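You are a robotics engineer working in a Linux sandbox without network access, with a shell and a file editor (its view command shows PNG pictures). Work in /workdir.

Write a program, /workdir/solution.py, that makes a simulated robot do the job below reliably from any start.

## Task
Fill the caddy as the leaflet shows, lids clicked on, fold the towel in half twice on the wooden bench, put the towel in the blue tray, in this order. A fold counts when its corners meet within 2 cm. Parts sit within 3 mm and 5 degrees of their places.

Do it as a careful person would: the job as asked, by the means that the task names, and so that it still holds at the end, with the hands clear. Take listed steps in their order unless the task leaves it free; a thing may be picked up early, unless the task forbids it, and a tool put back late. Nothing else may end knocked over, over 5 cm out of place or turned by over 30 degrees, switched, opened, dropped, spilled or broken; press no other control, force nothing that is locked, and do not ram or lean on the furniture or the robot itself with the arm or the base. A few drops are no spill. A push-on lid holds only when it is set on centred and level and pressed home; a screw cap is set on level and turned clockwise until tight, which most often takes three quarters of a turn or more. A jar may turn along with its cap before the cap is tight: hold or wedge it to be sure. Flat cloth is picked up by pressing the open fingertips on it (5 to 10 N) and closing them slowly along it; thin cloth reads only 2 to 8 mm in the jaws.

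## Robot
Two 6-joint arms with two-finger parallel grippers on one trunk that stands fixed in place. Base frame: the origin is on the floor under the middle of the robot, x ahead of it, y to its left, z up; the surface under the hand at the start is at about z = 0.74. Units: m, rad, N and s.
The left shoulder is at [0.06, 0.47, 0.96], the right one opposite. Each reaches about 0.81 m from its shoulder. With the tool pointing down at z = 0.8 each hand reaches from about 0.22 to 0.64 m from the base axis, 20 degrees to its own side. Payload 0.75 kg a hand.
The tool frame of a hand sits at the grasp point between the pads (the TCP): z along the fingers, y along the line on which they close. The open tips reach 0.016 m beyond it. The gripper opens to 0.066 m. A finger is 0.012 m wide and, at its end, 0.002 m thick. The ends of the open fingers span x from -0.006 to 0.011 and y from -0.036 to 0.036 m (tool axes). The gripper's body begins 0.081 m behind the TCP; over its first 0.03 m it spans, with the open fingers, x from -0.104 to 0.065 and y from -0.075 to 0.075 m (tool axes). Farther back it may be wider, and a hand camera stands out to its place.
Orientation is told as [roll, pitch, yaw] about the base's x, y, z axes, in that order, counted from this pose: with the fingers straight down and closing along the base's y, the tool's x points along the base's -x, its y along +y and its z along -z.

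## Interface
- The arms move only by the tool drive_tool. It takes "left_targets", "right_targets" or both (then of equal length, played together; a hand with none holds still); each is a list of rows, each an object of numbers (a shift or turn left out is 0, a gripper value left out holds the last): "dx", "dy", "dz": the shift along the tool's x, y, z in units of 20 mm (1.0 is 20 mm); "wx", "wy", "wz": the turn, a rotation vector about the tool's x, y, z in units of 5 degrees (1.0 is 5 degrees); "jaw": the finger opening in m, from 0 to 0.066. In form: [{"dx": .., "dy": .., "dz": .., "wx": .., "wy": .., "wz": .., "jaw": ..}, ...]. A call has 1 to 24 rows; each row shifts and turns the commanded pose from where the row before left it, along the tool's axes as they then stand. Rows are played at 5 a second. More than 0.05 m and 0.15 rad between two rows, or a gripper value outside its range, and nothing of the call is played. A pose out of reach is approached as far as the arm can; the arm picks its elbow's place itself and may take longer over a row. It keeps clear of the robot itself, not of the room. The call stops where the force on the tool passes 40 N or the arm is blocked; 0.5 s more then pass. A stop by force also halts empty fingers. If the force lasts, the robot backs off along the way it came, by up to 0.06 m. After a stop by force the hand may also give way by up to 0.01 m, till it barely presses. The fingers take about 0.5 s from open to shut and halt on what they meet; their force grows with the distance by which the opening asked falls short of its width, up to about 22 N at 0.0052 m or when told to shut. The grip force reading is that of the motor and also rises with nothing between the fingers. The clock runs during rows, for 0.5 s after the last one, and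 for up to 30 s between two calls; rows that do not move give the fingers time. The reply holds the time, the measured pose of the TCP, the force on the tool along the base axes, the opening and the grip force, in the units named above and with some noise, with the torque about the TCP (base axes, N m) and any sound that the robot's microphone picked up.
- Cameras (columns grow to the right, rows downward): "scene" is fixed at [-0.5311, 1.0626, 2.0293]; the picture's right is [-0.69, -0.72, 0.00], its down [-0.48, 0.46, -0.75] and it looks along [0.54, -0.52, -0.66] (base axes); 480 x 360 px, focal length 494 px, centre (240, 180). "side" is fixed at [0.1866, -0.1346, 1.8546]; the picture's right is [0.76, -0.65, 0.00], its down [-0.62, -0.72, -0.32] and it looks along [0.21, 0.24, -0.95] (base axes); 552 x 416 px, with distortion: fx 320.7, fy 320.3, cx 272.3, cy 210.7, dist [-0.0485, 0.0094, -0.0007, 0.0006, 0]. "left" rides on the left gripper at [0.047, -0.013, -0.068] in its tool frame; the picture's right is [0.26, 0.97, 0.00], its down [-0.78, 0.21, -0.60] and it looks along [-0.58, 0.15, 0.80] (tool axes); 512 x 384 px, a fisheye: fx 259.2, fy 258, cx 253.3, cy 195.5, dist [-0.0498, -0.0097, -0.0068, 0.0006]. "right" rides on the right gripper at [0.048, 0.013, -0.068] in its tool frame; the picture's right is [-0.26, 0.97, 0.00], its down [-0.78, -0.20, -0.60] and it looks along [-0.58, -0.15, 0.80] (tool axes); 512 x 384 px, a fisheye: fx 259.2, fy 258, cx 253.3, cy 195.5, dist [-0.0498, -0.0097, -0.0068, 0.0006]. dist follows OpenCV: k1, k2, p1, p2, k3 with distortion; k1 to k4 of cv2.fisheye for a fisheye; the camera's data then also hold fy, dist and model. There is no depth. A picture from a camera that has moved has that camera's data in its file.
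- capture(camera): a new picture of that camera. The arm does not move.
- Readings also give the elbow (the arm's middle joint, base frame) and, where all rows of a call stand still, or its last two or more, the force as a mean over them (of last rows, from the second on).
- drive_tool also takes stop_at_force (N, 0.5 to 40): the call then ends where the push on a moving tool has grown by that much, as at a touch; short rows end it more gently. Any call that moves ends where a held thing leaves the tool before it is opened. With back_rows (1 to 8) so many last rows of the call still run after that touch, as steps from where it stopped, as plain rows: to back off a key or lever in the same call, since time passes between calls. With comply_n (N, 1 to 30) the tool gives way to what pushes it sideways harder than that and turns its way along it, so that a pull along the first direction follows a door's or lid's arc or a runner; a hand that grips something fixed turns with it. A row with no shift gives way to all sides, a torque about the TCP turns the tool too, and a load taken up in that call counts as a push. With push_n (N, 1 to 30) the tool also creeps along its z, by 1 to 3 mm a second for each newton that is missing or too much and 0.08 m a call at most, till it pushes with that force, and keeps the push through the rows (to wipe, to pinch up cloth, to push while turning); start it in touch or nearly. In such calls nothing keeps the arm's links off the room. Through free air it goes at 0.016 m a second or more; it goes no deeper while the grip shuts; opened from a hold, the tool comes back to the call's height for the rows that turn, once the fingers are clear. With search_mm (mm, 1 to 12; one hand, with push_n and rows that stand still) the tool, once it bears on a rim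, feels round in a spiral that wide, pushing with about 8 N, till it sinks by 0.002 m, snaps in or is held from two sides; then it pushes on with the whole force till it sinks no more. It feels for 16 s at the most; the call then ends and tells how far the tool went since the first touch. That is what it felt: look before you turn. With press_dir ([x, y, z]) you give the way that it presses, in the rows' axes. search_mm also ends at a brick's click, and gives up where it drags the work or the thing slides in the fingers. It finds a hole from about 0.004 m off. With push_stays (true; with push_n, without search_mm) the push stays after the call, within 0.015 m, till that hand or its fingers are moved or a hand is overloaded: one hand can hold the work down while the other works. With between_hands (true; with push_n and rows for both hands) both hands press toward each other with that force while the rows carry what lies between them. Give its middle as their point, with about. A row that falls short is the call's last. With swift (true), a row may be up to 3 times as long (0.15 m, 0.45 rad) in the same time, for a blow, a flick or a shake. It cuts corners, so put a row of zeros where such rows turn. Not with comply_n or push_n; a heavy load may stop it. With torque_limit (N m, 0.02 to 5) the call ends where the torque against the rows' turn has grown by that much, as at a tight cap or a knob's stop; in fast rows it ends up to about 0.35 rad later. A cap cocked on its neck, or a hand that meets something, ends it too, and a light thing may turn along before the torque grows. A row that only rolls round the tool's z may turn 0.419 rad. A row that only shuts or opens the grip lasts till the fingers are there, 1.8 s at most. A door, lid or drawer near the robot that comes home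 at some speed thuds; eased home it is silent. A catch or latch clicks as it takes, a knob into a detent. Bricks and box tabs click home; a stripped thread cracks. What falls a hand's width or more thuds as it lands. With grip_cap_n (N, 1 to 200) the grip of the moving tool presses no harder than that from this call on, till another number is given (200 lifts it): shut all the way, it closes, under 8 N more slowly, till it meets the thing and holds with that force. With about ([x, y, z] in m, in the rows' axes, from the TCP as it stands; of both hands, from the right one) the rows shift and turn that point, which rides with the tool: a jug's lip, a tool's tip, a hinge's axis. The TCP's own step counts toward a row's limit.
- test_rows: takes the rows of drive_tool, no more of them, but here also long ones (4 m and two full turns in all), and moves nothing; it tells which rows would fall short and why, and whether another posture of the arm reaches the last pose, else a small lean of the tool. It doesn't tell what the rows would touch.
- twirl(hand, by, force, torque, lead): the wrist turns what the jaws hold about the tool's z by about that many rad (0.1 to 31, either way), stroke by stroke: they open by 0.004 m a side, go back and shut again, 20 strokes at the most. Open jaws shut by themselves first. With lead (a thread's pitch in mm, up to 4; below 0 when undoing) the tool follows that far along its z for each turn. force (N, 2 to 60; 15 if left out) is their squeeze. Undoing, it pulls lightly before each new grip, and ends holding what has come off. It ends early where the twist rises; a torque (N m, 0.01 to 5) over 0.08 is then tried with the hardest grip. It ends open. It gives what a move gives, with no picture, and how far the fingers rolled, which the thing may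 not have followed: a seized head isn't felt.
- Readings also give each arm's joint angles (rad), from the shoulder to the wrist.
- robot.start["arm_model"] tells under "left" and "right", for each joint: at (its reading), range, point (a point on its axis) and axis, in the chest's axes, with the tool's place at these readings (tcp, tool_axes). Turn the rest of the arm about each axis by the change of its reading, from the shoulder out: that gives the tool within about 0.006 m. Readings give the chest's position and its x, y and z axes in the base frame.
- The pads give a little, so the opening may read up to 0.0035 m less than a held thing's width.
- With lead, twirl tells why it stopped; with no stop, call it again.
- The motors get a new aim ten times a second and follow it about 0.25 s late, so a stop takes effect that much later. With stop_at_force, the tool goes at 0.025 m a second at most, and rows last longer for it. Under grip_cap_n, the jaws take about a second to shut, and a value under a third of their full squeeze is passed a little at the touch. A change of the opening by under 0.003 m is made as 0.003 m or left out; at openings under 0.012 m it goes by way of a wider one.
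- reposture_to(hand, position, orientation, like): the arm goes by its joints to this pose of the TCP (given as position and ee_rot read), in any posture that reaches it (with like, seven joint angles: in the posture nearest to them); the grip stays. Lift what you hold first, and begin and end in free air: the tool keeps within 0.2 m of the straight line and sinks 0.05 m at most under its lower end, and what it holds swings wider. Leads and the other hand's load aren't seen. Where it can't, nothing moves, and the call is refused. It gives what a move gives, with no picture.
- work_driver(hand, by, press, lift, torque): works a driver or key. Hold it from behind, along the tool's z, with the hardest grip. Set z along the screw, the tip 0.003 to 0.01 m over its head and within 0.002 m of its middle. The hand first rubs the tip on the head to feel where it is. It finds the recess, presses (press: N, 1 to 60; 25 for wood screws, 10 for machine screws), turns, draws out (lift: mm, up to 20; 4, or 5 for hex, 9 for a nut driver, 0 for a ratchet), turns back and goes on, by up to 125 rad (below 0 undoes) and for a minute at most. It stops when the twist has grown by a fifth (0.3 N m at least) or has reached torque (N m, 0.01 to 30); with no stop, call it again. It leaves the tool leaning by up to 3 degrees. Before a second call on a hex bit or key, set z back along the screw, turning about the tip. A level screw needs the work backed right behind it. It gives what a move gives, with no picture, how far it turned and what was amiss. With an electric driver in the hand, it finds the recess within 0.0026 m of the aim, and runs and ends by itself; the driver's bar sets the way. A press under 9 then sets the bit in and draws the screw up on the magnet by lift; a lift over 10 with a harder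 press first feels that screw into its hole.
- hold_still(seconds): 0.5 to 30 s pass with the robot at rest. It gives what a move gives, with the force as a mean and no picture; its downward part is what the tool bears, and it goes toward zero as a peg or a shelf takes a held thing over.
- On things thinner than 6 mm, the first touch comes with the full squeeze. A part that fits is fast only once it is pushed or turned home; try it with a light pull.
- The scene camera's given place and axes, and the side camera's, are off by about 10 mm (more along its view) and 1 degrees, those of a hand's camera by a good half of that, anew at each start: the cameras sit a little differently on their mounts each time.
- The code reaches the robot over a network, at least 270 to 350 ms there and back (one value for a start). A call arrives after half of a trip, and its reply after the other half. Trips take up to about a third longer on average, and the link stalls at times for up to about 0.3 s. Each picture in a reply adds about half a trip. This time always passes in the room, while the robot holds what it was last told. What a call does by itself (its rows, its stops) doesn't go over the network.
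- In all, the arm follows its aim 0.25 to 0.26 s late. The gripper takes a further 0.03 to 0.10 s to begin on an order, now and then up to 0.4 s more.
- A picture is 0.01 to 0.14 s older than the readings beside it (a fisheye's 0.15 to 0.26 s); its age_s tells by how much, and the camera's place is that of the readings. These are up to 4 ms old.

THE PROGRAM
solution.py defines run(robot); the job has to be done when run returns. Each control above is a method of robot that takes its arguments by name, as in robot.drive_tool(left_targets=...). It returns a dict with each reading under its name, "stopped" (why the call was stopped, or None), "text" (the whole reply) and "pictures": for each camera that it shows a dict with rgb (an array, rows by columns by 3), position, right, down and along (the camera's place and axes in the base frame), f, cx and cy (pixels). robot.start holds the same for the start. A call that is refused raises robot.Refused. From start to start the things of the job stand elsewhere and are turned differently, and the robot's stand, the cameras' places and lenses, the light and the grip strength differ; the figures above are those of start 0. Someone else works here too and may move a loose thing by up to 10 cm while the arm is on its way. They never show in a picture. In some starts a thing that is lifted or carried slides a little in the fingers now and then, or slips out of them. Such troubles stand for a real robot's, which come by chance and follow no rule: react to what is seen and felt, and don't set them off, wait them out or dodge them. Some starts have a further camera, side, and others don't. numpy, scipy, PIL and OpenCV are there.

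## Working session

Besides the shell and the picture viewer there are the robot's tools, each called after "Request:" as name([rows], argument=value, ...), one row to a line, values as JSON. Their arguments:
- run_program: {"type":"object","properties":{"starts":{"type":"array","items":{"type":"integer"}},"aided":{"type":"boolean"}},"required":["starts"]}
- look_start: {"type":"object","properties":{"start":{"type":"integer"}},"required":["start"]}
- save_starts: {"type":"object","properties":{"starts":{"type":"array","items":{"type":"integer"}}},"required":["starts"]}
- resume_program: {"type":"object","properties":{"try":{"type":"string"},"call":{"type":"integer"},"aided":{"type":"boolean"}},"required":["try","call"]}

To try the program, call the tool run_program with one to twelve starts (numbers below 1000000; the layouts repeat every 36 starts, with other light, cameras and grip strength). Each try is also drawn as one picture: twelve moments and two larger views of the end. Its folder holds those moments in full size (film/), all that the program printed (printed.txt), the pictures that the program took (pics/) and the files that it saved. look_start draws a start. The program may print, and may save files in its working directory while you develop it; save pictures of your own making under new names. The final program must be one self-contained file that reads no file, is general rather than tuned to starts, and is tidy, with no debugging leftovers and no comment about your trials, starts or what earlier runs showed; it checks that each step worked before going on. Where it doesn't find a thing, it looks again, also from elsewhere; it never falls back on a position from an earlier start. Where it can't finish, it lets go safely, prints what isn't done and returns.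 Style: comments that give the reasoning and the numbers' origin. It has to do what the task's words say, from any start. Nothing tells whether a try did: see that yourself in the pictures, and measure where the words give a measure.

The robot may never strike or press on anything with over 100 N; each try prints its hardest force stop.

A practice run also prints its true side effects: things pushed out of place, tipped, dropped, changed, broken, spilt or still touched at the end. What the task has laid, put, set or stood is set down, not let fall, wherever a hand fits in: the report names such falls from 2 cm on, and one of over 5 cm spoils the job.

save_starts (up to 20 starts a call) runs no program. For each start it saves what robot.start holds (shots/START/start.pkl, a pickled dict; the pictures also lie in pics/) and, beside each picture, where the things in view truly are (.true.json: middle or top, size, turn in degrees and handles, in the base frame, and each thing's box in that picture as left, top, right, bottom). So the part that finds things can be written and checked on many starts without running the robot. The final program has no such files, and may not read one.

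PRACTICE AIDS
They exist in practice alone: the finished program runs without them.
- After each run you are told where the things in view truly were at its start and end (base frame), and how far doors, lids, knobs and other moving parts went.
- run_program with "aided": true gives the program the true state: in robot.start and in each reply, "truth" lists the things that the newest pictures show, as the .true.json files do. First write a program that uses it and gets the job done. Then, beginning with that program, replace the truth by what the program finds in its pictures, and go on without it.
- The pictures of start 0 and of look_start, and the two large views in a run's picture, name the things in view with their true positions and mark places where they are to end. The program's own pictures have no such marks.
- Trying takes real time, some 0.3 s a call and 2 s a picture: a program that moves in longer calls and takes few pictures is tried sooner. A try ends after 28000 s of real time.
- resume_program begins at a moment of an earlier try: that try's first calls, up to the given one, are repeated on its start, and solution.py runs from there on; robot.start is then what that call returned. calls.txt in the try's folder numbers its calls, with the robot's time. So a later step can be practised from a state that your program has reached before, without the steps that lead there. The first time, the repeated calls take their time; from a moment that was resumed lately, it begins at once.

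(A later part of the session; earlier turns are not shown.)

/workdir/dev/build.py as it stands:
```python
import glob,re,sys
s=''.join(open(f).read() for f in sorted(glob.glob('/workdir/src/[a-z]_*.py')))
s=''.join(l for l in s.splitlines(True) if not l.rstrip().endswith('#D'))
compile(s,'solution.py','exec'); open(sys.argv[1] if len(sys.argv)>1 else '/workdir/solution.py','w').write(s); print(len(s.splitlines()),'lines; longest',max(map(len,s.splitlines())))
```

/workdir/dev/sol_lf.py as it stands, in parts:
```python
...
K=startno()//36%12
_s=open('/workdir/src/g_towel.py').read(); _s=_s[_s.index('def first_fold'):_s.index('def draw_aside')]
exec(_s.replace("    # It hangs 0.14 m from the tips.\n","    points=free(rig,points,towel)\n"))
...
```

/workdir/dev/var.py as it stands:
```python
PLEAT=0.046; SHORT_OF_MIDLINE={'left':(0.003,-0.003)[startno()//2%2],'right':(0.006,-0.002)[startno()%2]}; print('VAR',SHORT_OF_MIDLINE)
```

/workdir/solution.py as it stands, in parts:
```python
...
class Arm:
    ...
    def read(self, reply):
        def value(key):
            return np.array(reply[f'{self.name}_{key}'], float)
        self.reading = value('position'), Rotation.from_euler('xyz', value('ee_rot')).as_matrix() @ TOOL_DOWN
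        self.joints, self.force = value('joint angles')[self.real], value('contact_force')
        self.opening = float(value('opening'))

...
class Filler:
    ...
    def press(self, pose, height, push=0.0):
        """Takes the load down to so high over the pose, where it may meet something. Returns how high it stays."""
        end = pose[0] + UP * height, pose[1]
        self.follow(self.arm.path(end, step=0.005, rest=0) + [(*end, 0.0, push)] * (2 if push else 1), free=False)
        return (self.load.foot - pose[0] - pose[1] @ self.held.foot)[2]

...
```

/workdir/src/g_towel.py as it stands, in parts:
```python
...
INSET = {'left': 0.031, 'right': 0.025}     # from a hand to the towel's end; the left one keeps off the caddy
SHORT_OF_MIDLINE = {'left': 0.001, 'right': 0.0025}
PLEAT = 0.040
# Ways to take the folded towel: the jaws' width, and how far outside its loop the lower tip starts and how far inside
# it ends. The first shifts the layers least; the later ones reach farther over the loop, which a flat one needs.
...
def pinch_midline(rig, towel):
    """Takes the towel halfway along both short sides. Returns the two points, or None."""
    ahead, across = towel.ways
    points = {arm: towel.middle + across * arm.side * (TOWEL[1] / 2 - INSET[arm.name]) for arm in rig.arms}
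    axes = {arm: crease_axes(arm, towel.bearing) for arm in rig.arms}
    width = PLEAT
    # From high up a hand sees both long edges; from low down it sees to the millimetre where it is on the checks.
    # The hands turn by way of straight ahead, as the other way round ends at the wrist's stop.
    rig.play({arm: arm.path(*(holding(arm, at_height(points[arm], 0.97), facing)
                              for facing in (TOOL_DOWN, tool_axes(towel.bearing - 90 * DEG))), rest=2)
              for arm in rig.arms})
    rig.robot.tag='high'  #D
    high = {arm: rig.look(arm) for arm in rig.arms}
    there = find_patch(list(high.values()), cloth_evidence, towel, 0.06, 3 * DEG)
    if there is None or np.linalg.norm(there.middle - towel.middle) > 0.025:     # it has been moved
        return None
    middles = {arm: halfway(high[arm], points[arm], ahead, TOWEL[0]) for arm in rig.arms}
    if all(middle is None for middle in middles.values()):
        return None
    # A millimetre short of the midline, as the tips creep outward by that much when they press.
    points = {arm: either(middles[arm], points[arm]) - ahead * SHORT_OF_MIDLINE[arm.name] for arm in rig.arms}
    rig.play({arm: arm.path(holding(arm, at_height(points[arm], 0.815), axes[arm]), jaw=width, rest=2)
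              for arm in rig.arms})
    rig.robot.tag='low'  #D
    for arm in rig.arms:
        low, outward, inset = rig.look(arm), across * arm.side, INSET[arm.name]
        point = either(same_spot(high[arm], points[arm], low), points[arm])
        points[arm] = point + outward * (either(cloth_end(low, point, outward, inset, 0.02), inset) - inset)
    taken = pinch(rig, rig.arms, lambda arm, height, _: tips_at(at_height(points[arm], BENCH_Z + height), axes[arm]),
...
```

Request:
run_program(starts=[2124,2125,2126,2127,2128,2129,2130,2131], aided=true)

```text
start 2124: the program ran to its end; ended at 69 s after 26 calls; force stops 0; side effects: tea towel is still touched; picture: runs/096_start2124/film.png
truly, at the start (base frame, m): topping caddy middle [0.378, 0.372, 0.755], turned -93.0 degrees; syrup bottle middle [0.579, 0.334, 0.799], turned -173.0 degrees; oil bottle middle [0.547, 0.628, 0.799], turned -78.0 degrees; sugar shaker middle [0.42, 0.554, 0.772], turned -99.0 degrees; cocoa shaker middle [0.645, 0.557, 0.772], turned 7.0 degrees; bottle lid middle [0.398, 0.484, 0.757], turned -155.0 degrees; bottle lid middle [0.356, 0.554, 0.757], turned 43.0 degrees; shaker lid middle [0.754, 0.345, 0.747], turned -170.0 degrees; shaker lid middle [0.609, 0.406, 0.747], turned -11.0 degrees; towel middle [0.452, 0.054, 0.741], its own corners [[0.286, -0.179, 0.741], [0.604, -0.183, 0.741], [0.611, 0.279, 0.741], [0.294, 0.282, 0.743]], 100% lying open; wooden bench top [0.56, 0.05, 0.74], turned -90.0 degrees; blue tray top [0.415, -0.315, 0.745], turned -90.0 degrees; blue tray middle [0.415, -0.315, 0.755], turned -90.0 degrees
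truly, at the end (base frame, m): topping caddy middle [0.378, 0.372, 0.755], turned -93.0 degrees; syrup bottle middle [0.579, 0.334, 0.799], turned -173.0 degrees; oil bottle middle [0.547, 0.628, 0.799], turned -78.0 degrees; sugar shaker middle [0.42, 0.554, 0.772], turned -99.0 degrees; cocoa shaker middle [0.645, 0.557, 0.772], turned 7.0 degrees; bottle lid middle [0.398, 0.484, 0.757], turned -155.0 degrees; bottle lid middle [0.356, 0.554, 0.757], turned 43.0 degrees; shaker lid middle [0.754, 0.345, 0.747], turned -170.0 degrees; shaker lid middle [0.609, 0.406, 0.747], turned -11.0 degrees; towel middle [0.392, 0.043, 0.745], its own corners [[0.439, -0.203, 0.742], [0.468, -0.187, 0.741], [0.471, 0.274, 0.741], [0.47, 0.257, 0.741]], 51% lying open; wooden bench top [0.56, 0.05, 0.74], turned -90.0 degrees; blue tray top [0.415, -0.315, 0.745], turned -90.0 degrees; blue tray middle [0.415, -0.315, 0.755], turned -90.0 degrees

start 2125: the program ran to its end; ended at 59 s after 26 calls; force stops 0; side effects: tea towel is still touched; picture: runs/096_start2125/film.png
truly, at the start (base frame, m): topping caddy middle [0.336, 0.405, 0.755], turned -89.0 degrees; syrup bottle middle [0.757, 0.385, 0.799], turned -43.0 degrees; oil bottle middle [0.587, 0.401, 0.799], turned 126.0 degrees; sugar shaker middle [0.555, 0.505, 0.772], turned 92.0 degrees; cocoa shaker middle [0.484, 0.4, 0.772], turned -149.0 degrees; bottle lid middle [0.525, 0.315, 0.757], turned 18.0 degrees; bottle lid middle [0.649, 0.578, 0.757], turned 133.0 degrees; shaker lid middle [0.278, 0.556, 0.747], turned -27.0 degrees; shaker lid middle [0.446, 0.489, 0.747], turned 150.0 degrees; towel middle [0.452, 0.054, 0.741], its own corners [[0.286, -0.179, 0.741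], [0.604, -0.183, 0.741], [0.611, 0.279, 0.741], [0.294, 0.282, 0.743]], 100% lying open; wooden bench top [0.56, 0.05, 0.74], turned -90.0 degrees; blue tray top [0.415, -0.315, 0.745], turned -90.0 degrees; blue tray middle [0.415, -0.315, 0.755], turned -90.0 degrees
truly, at the end (base frame, m): topping caddy middle [0.336, 0.405, 0.755], turned -89.0 degrees; syrup bottle middle [0.757, 0.385, 0.799], turned -43.0 degrees; oil bottle middle [0.587, 0.401, 0.799], turned 126.0 degrees; sugar shaker middle [0.555, 0.505, 0.772], turned 92.0 degrees; cocoa shaker middle [0.484, 0.4, 0.772], turned -149.0 degrees; bottle lid middle [0.525, 0.315, 0.757], turned 18.0 degrees; bottle lid middle [0.649, 0.578, 0.757], turned 133.0 degrees; shaker lid middle [0.278, 0.556, 0.747], turned -27.0 degrees; shaker lid middle [0.446, 0.489, 0.747], turned 150.0 degrees; towel middle [0.398, 0.049, 0.745], its own corners [[0.458, -0.191, 0.741], [0.47, -0.186, 0.741], [0.478, 0.276, 0.742], [0.476, 0.27, 0.741]], 50% lying open; wooden bench top [0.56, 0.05, 0.74], turned -90.0 degrees; blue tray top [0.415, -0.315, 0.745], turned -90.0 degrees; blue tray middle [0.415, -0.315, 0.755], turned -90.0 degrees; topping set leaflet middle [0.749, 0.013, 0.873], turned -94.0 degrees

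start 2126: the program ran to its end; ended at 69 s after 26 calls; force stops 0; side effects: tea towel is still touched; picture: runs/096_start2126/film.png
truly, at the start (base frame, m): topping caddy middle [0.423, 0.366, 0.755], turned -88.0 degrees; syrup bottle middle [0.606, 0.498, 0.799], turned -50.0 degrees; oil bottle middle [0.54, 0.392, 0.799], turned 175.0 degrees; sugar shaker middle [0.693, 0.428, 0.772], turned 12.0 degrees; cocoa shaker middle [0.63, 0.382, 0.772], turned 100.0 degrees; bottle lid middle [0.324, 0.53, 0.757], turned -134.0 degrees; bottle lid middle [0.424, 0.567, 0.757], turned 80.0 degrees; shaker lid middle [0.526, 0.541, 0.747], turned 5.0 degrees; shaker lid middle [0.57, 0.312, 0.747], turned -76.0 degrees; towel middle [0.452, 0.054, 0.741], its own corners [[0.286, -0.179, 0.741], [0.604, -0.183, 0.741], [0.611, 0.279, 0.741], [0.294, 0.282, 0.743]], 100% lying open; wooden bench top [0.56, 0.05, 0.74], turned -90.0 degrees; blue tray top [0.415, -0.315, 0.745], turned -90.0 degrees; blue tray middle [0.415, -0.315, 0.755], turned -90.0 degrees
truly, at the end (base frame, m): topping caddy middle [0.423, 0.366, 0.755], turned -88.0 degrees; syrup bottle middle [0.606, 0.498, 0.799], turned -50.0 degrees; oil bottle middle [0.54, 0.392, 0.799], turned 175.0 degrees; sugar shaker middle [0.693, 0.428, 0.772], turned 12.0 degrees; cocoa shaker middle [0.63, 0.382, 0.772], turned 100.0 degrees; bottle lid middle [0.324, 0.53, 0.757], turned -134.0 degrees; bottle lid middle [0.424, 0.567, 0.757], turned 80.0 degrees; shaker lid middle [0.526, 0.541, 0.747], turned 5.0 degrees; shaker lid middle [0.57, 0.312, 0.747], turned -76.0 degrees; towel middle [0.396, 0.044, 0.745], its own corners [[0.457, -0.196, 0.742], [0.471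, -0.189, 0.741], [0.471, 0.272, 0.742], [0.47, 0.266, 0.741]], 50% lying open; wooden bench top [0.56, 0.05, 0.74], turned -90.0 degrees; blue tray top [0.415, -0.315, 0.745], turned -90.0 degrees; blue tray middle [0.415, -0.315, 0.755], turned -90.0 degrees

start 2127: the program ran to its end; ended at 71 s after 27 calls; force stops 0; side effects: tea towel is still touched; picture: runs/096_start2127/film.png
truly, at the start (base frame, m): topping caddy middle [0.272, 0.323, 0.755], turned -91.0 degrees; syrup bottle middle [0.478, 0.332, 0.799], turned 111.0 degrees; oil bottle middle [0.568, 0.429, 0.799], turned 66.0 degrees; sugar shaker middle [0.389, 0.399, 0.772], turned 84.0 degrees; cocoa shaker middle [0.486, 0.532, 0.772], turned -131.0 degrees; bottle lid middle [0.453, 0.457, 0.757], turned 95.0 degrees; bottle lid middle [0.381, 0.472, 0.757], turned 12.0 degrees; shaker lid middle [0.383, 0.283, 0.747], turned -26.0 degrees; shaker lid middle [0.645, 0.349, 0.747], turned -134.0 degrees; towel middle [0.402, 0.004, 0.741], its own corners [[0.236, -0.229, 0.741], [0.554, -0.233, 0.741], [0.561, 0.229, 0.741], [0.244, 0.232, 0.743]], 100% lying open; wooden bench top [0.51, 0.0, 0.74], turned -90.0 degrees; blue tray top [0.365, -0.365, 0.745], turned -90.0 degrees; topping set leaflet middle [0.728, 0.064, 0.873], turned -96.0 degrees; blue tray middle [0.365, -0.365, 0.755], turned -90.0 degrees
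truly, at the end (base frame, m): topping caddy middle [0.272, 0.323, 0.755], turned -91.0 degrees; syrup bottle middle [0.478, 0.332, 0.799], turned 111.0 degrees; oil bottle middle [0.568, 0.429, 0.799], turned 66.0 degrees; sugar shaker middle [0.389, 0.399, 0.772], turned 84.0 degrees; cocoa shaker middle [0.486, 0.532, 0.772], turned -131.0 degrees; bottle lid middle [0.453, 0.457, 0.757], turned 95.0 degrees; bottle lid middle [0.381, 0.472, 0.757], turned 12.0 degrees; shaker lid middle [0.383, 0.283, 0.747], turned -26.0 degrees; shaker lid middle [0.645, 0.349, 0.747], turned -134.0 degrees; towel middle [0.377, 0.008, 0.744], its own corners [[0.442, -0.231, 0.742], [0.454, -0.224, 0.741], [0.448, 0.238, 0.742], [0.449, 0.231, 0.741]], 52% lying open; wooden bench top [0.51, 0.0, 0.74], turned -90.0 degrees; blue tray top [0.365, -0.365, 0.745], turned -90.0 degrees; blue tray middle [0.365, -0.365, 0.755], turned -90.0 degrees; topping set leaflet middle [0.728, 0.064, 0.873], turned -96.0 degrees

start 2128: the program ran to its end; ended at 60 s after 26 calls; force stops 0; side effects: tea towel is still touched; picture: runs/096_start2128/film.png
truly, at the start (base frame, m): topping caddy middle [0.308, 0.408, 0.755], turned -85.0 degrees; syrup bottle middle [0.539, 0.469, 0.799], turned 88.0 degrees; oil bottle middle [0.344, 0.546, 0.799], turned 67.0 degrees; sugar shaker middle [0.419, 0.569, 0.772], turned -48.0 degrees; cocoa shaker middle [0.753, 0.49, 0.772], turned -7.0 degrees; bottle lid middle [0.438, 0.406, 0.757], turned -171.0 degrees; bottle lid middle [0.62, 0.515, 0.757], turned -66.0 degrees; shaker lid middle [0.527, 0.317, 0.747], turned -124.0 degrees; shaker lid middle [0.595, 0.349, 0.747], turned 77.0 degrees; towel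 middle [0.41, 0.055, 0.741], its own corners [[0.234, -0.171, 0.741], [0.551, -0.188, 0.741], [0.579, 0.272, 0.741], [0.262, 0.29, 0.743]], 100% lying open; wooden bench top [0.56, 0.05, 0.74], turned -90.0 degrees; blue tray top [0.415, -0.315, 0.745], turned -90.0 degrees; blue tray middle [0.415, -0.315, 0.755], turned -90.0 degrees
truly, at the end (base frame, m): topping caddy middle [0.308, 0.408, 0.755], turned -85.0 degrees; syrup bottle middle [0.539, 0.469, 0.799], turned 88.0 degrees; oil bottle middle [0.344, 0.546, 0.799], turned 67.0 degrees; sugar shaker middle [0.419, 0.569, 0.772], turned -48.0 degrees; cocoa shaker middle [0.753, 0.49, 0.772], turned -7.0 degrees; bottle lid middle [0.438, 0.406, 0.757], turned -171.0 degrees; bottle lid middle [0.62, 0.515, 0.757], turned -66.0 degrees; shaker lid middle [0.527, 0.317, 0.747], turned -124.0 degrees; shaker lid middle [0.595, 0.349, 0.747], turned 77.0 degrees; towel middle [0.4, 0.046, 0.745], its own corners [[0.459, -0.195, 0.742], [0.474, -0.187, 0.741], [0.478, 0.274, 0.742], [0.477, 0.267, 0.741]], 51% lying open; wooden bench top [0.56, 0.05, 0.74], turned -90.0 degrees; blue tray top [0.415, -0.315, 0.745], turned -90.0 degrees; blue tray middle [0.415, -0.315, 0.755], turned -90.0 degrees

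start 2129: the program ran to its end; ended at 60 s after 26 calls; force stops 0; side effects: tea towel is still touched; picture: runs/096_start2129/film.png
truly, at the start (base frame, m): topping caddy middle [0.326, 0.36, 0.755], turned -92.0 degrees; syrup bottle middle [0.797, 0.372, 0.799], turned -175.0 degrees; oil bottle middle [0.639, 0.44, 0.799], turned 38.0 degrees; sugar shaker middle [0.671, 0.339, 0.772], turned 57.0 degrees; cocoa shaker middle [0.341, 0.502, 0.772], turned 148.0 degrees; bottle lid middle [0.447, 0.574, 0.757], turned -73.0 degrees; bottle lid middle [0.656, 0.53, 0.757], turned 168.0 degrees; shaker lid middle [0.504, 0.312, 0.747], turned 3.0 degrees; shaker lid middle [0.553, 0.389, 0.747], turned 26.0 degrees; towel middle [0.402, 0.053, 0.741], its own corners [[0.232, -0.177, 0.741], [0.55, -0.186, 0.741], [0.565, 0.275, 0.741], [0.248, 0.284, 0.743]], 100% lying open; wooden bench top [0.56, 0.05, 0.74], turned -90.0 degrees; blue tray top [0.415, -0.315, 0.745], turned -90.0 degrees; blue tray middle [0.415, -0.315, 0.755], turned -90.0 degrees
truly, at the end (base frame, m): topping caddy middle [0.326, 0.36, 0.755], turned -92.0 degrees; syrup bottle middle [0.797, 0.372, 0.799], turned -175.0 degrees; oil bottle middle [0.639, 0.44, 0.799], turned 38.0 degrees; sugar shaker middle [0.671, 0.339, 0.772], turned 57.0 degrees; cocoa shaker middle [0.341, 0.502, 0.772], turned 148.0 degrees; bottle lid middle [0.447, 0.574, 0.757], turned -73.0 degrees; bottle lid middle [0.656, 0.53, 0.757], turned 168.0 degrees; shaker lid middle [0.504, 0.312, 0.747], turned 3.0 degrees; shaker lid middle [0.553, 0.389, 0.747], turned 26.0 degrees; towel middle [0.395, 0.041, 0.745], its own corners [[0.45, -0.2, 0.742], [0.467,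 -0.193, 0.741], [0.474, 0.269, 0.742], [0.474, 0.261, 0.741]], 49% lying open; wooden bench top [0.56, 0.05, 0.74], turned -90.0 degrees; blue tray top [0.415, -0.315, 0.745], turned -90.0 degrees; blue tray middle [0.415, -0.315, 0.755], turned -90.0 degrees

start 2130: the program ran to its end; ended at 71 s after 26 calls; force stops 0; side effects: tea towel is still touched; picture: runs/096_start2130/film.png
truly, at the start (base frame, m): topping caddy middle [0.337, 0.37, 0.755], turned -92.0 degrees; syrup bottle middle [0.439, 0.573, 0.799], turned 39.0 degrees; oil bottle middle [0.773, 0.398, 0.799], turned -78.0 degrees; sugar shaker middle [0.636, 0.378, 0.772], turned 166.0 degrees; cocoa shaker middle [0.462, 0.465, 0.772], turned -72.0 degrees; bottle lid middle [0.442, 0.341, 0.757], turned 148.0 degrees; bottle lid middle [0.468, 0.402, 0.757], turned -90.0 degrees; shaker lid middle [0.526, 0.35, 0.747], turned -95.0 degrees; shaker lid middle [0.64, 0.475, 0.747], turned -62.0 degrees; towel middle [0.452, 0.054, 0.741], its own corners [[0.286, -0.179, 0.741], [0.604, -0.183, 0.741], [0.611, 0.279, 0.741], [0.294, 0.282, 0.743]], 100% lying open; wooden bench top [0.56, 0.05, 0.74], turned -90.0 degrees; blue tray top [0.415, -0.315, 0.745], turned -90.0 degrees; blue tray middle [0.415, -0.315, 0.755], turned -90.0 degrees
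truly, at the end (base frame, m): topping caddy middle [0.337, 0.37, 0.755], turned -92.0 degrees; syrup bottle middle [0.439, 0.573, 0.799], turned 39.0 degrees; oil bottle middle [0.773, 0.398, 0.799], turned -78.0 degrees; sugar shaker middle [0.636, 0.378, 0.772], turned 166.0 degrees; cocoa shaker middle [0.462, 0.465, 0.772], turned -72.0 degrees; bottle lid middle [0.442, 0.341, 0.757], turned 148.0 degrees; bottle lid middle [0.468, 0.402, 0.757], turned -90.0 degrees; shaker lid middle [0.526, 0.35, 0.747], turned -95.0 degrees; shaker lid middle [0.64, 0.475, 0.747], turned -62.0 degrees; towel middle [0.397, 0.048, 0.745], its own corners [[0.457, -0.193, 0.742], [0.469, -0.186, 0.741], [0.476, 0.275, 0.742], [0.476, 0.268, 0.741]], 50% lying open; wooden bench top [0.56, 0.05, 0.74], turned -90.0 degrees; blue tray top [0.415, -0.315, 0.745], turned -90.0 degrees; blue tray middle [0.415, -0.315, 0.755], turned -90.0 degrees

start 2131: the program ran to its end; ended at 57 s after 26 calls; force stops 0; side effects: tea towel is still touched; picture: runs/096_start2131/film.png
truly, at the start (base frame, m): topping caddy middle [0.368, 0.35, 0.755], turned -89.0 degrees; syrup bottle middle [0.695, 0.238, 0.799], turned 51.0 degrees; oil bottle middle [0.442, 0.468, 0.799], turned 106.0 degrees; sugar shaker middle [0.619, 0.446, 0.772], turned 172.0 degrees; cocoa shaker middle [0.533, 0.55, 0.772], turned -130.0 degrees; bottle lid middle [0.517, 0.301, 0.757], turned 62.0 degrees; bottle lid middle [0.556, 0.364, 0.757], turned 12.0 degrees; shaker lid middle [0.601, 0.284, 0.747], turned -30.0 degrees; shaker lid middle [0.609, 0.561, 0.747], turned 74.0 degrees; towel middle [0.532, -0.008, 0.741], its own corners [[0.365, -0.24, 0.741],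 [0.683, -0.245, 0.741], [0.692, 0.216, 0.741], [0.375, 0.221, 0.743]], 100% lying open; wooden bench top [0.61, 0.0, 0.74], turned -90.0 degrees; blue tray top [0.465, -0.365, 0.745], turned -90.0 degrees; blue tray middle [0.465, -0.365, 0.755], turned -90.0 degrees
truly, at the end (base frame, m): topping caddy middle [0.368, 0.35, 0.755], turned -89.0 degrees; syrup bottle middle [0.695, 0.238, 0.799], turned 51.0 degrees; oil bottle middle [0.442, 0.468, 0.799], turned 106.0 degrees; sugar shaker middle [0.619, 0.446, 0.772], turned 172.0 degrees; cocoa shaker middle [0.533, 0.55, 0.772], turned -130.0 degrees; bottle lid middle [0.517, 0.301, 0.757], turned 62.0 degrees; bottle lid middle [0.556, 0.364, 0.757], turned 12.0 degrees; shaker lid middle [0.601, 0.284, 0.747], turned -30.0 degrees; shaker lid middle [0.609, 0.561, 0.747], turned 74.0 degrees; towel middle [0.438, 0.012, 0.745], its own corners [[0.497, -0.229, 0.742], [0.511, -0.222, 0.741], [0.517, 0.239, 0.742], [0.517, 0.232, 0.741]], 50% lying open; wooden bench top [0.61, 0.0, 0.74], turned -90.0 degrees; blue tray top [0.465, -0.365, 0.745], turned -90.0 degrees; blue tray middle [0.465, -0.365, 0.755], turned -90.0 degrees
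```

```bash
cd /workdir; python dev/build.py; python dev/pin.py 96 96 | sort; grep -H "STOP\|pinched" runs/096*/out.txt
```

```text
1980 lines; longest 127
2124 | r m= 16 near  29 far -30 dx -2.1 dz  0.1 z 759 jaw 2.5,2.5 | l m=  1 near  17 far -22 dx -1.9 dz  0.1 z 759 jaw 2.5,2.2  top 0.743
2125 | r m= -1 near  24 far -18 dx -3.7 dz -0.2 z 759 jaw 2.3,2.3 | l m=  2 near  14 far -23 dx -1.7 dz -0.1 z 757 jaw 2.3,2.3  top 0.743
2126 | r m=  1 near  12 far -26 dx -2.1 dz -0.2 z 757 jaw 2.2,2.1 | l m=  1 near  21 far -18 dx -1.0 dz  0.0 z 757 jaw 2.1,1.9  top 0.743
2127 | r m= -1 near  21 far -19 dx -0.1 dz  0.0 z 757 jaw 2.2,2.2 | l m= -1 near  20 far -19 dx -1.1 dz  0.0 z 758 jaw 2.4,2.4  top 0.743
2128 | r m=  2 near  15 far -24 dx -3.7 dz -0.2 z 757 jaw 2.1,2.1 | l m=  1 near  16 far -23 dx -1.6 dz  0.1 z 757 jaw 2.1,2.1  top 0.743
2129 | r m=  4 near  23 far -18 dx -2.4 dz  0.0 z 756 jaw 2.0,2.0 | l m=  0 near  13 far -23 dx  0.1 dz  0.0 z 758 jaw 2.2,2.2  top 0.743
2130 | r m= -1 near  13 far -25 dx -1.0 dz  0.0 z 759 jaw 2.3,2.3 | l m=  0 near  20 far -16 dx  0.0 dz  0.1 z 757 jaw 2.3,2.3  top 0.743
2131 | r m=  1 near  19 far -20 dx -3.8 dz  0.1 z 757 jaw 2.1,2.1 | l m=  0 near  19 far -20 dx -3.8 dz -0.3 z 757 jaw 2.1,2.1  top 0.743
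runs/096_start2124/out.txt:pinched [0.0022, 0.0025]
runs/096_start2125/out.txt:pinched [0.0023, 0.0023]
runs/096_start2126/out.txt:pinched [0.0019, 0.0021]
runs/096_start2127/out.txt:pinched [0.0024, 0.0022]
runs/096_start2128/out.txt:pinched [0.0021, 0.0021]
runs/096_start2129/out.txt:pinched [0.0022, 0.002]
runs/096_start2130/out.txt:pinched [0.0023, 0.0023]
runs/096_start2131/out.txt:pinched [0.0021, 0.0021]
```

```bash
cd /workdir; python - <<'EOF'
s=open('src/g_towel.py').read()
s=s.replace("    width = PLEAT\n","    width = 0.044   # the cloth rises into a pleat of 40 mm; the rest lets the tips be a few millimetres off\n")
s=s.replace("SHORT_OF_MIDLINE = {'left': 0.001, 'right': 0.0025}\nPLEAT = 0.040\n","")
s=s.replace("ahead * SHORT_OF_MIDLINE[arm.name] for","ahead * 0.0015 for")
s=s.replace("# A millimetre short of the midline, as the tips creep outward by that much when they press.","# 1.5 mm short of the midline, as the tips creep outward by that much when they press.")
open('src/g_towel.py','w').write(s)
EOF
echo > dev/var.py; python dev/build.py; cp solution.py dev/build_v9.py; rm -rf dev/src_v9; cp -r src dev/src_v9; grep -n "PLEAT\|SHORT_OF" solution.py; python -c "import solution"
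```

```text
1978 lines; longest 127
```

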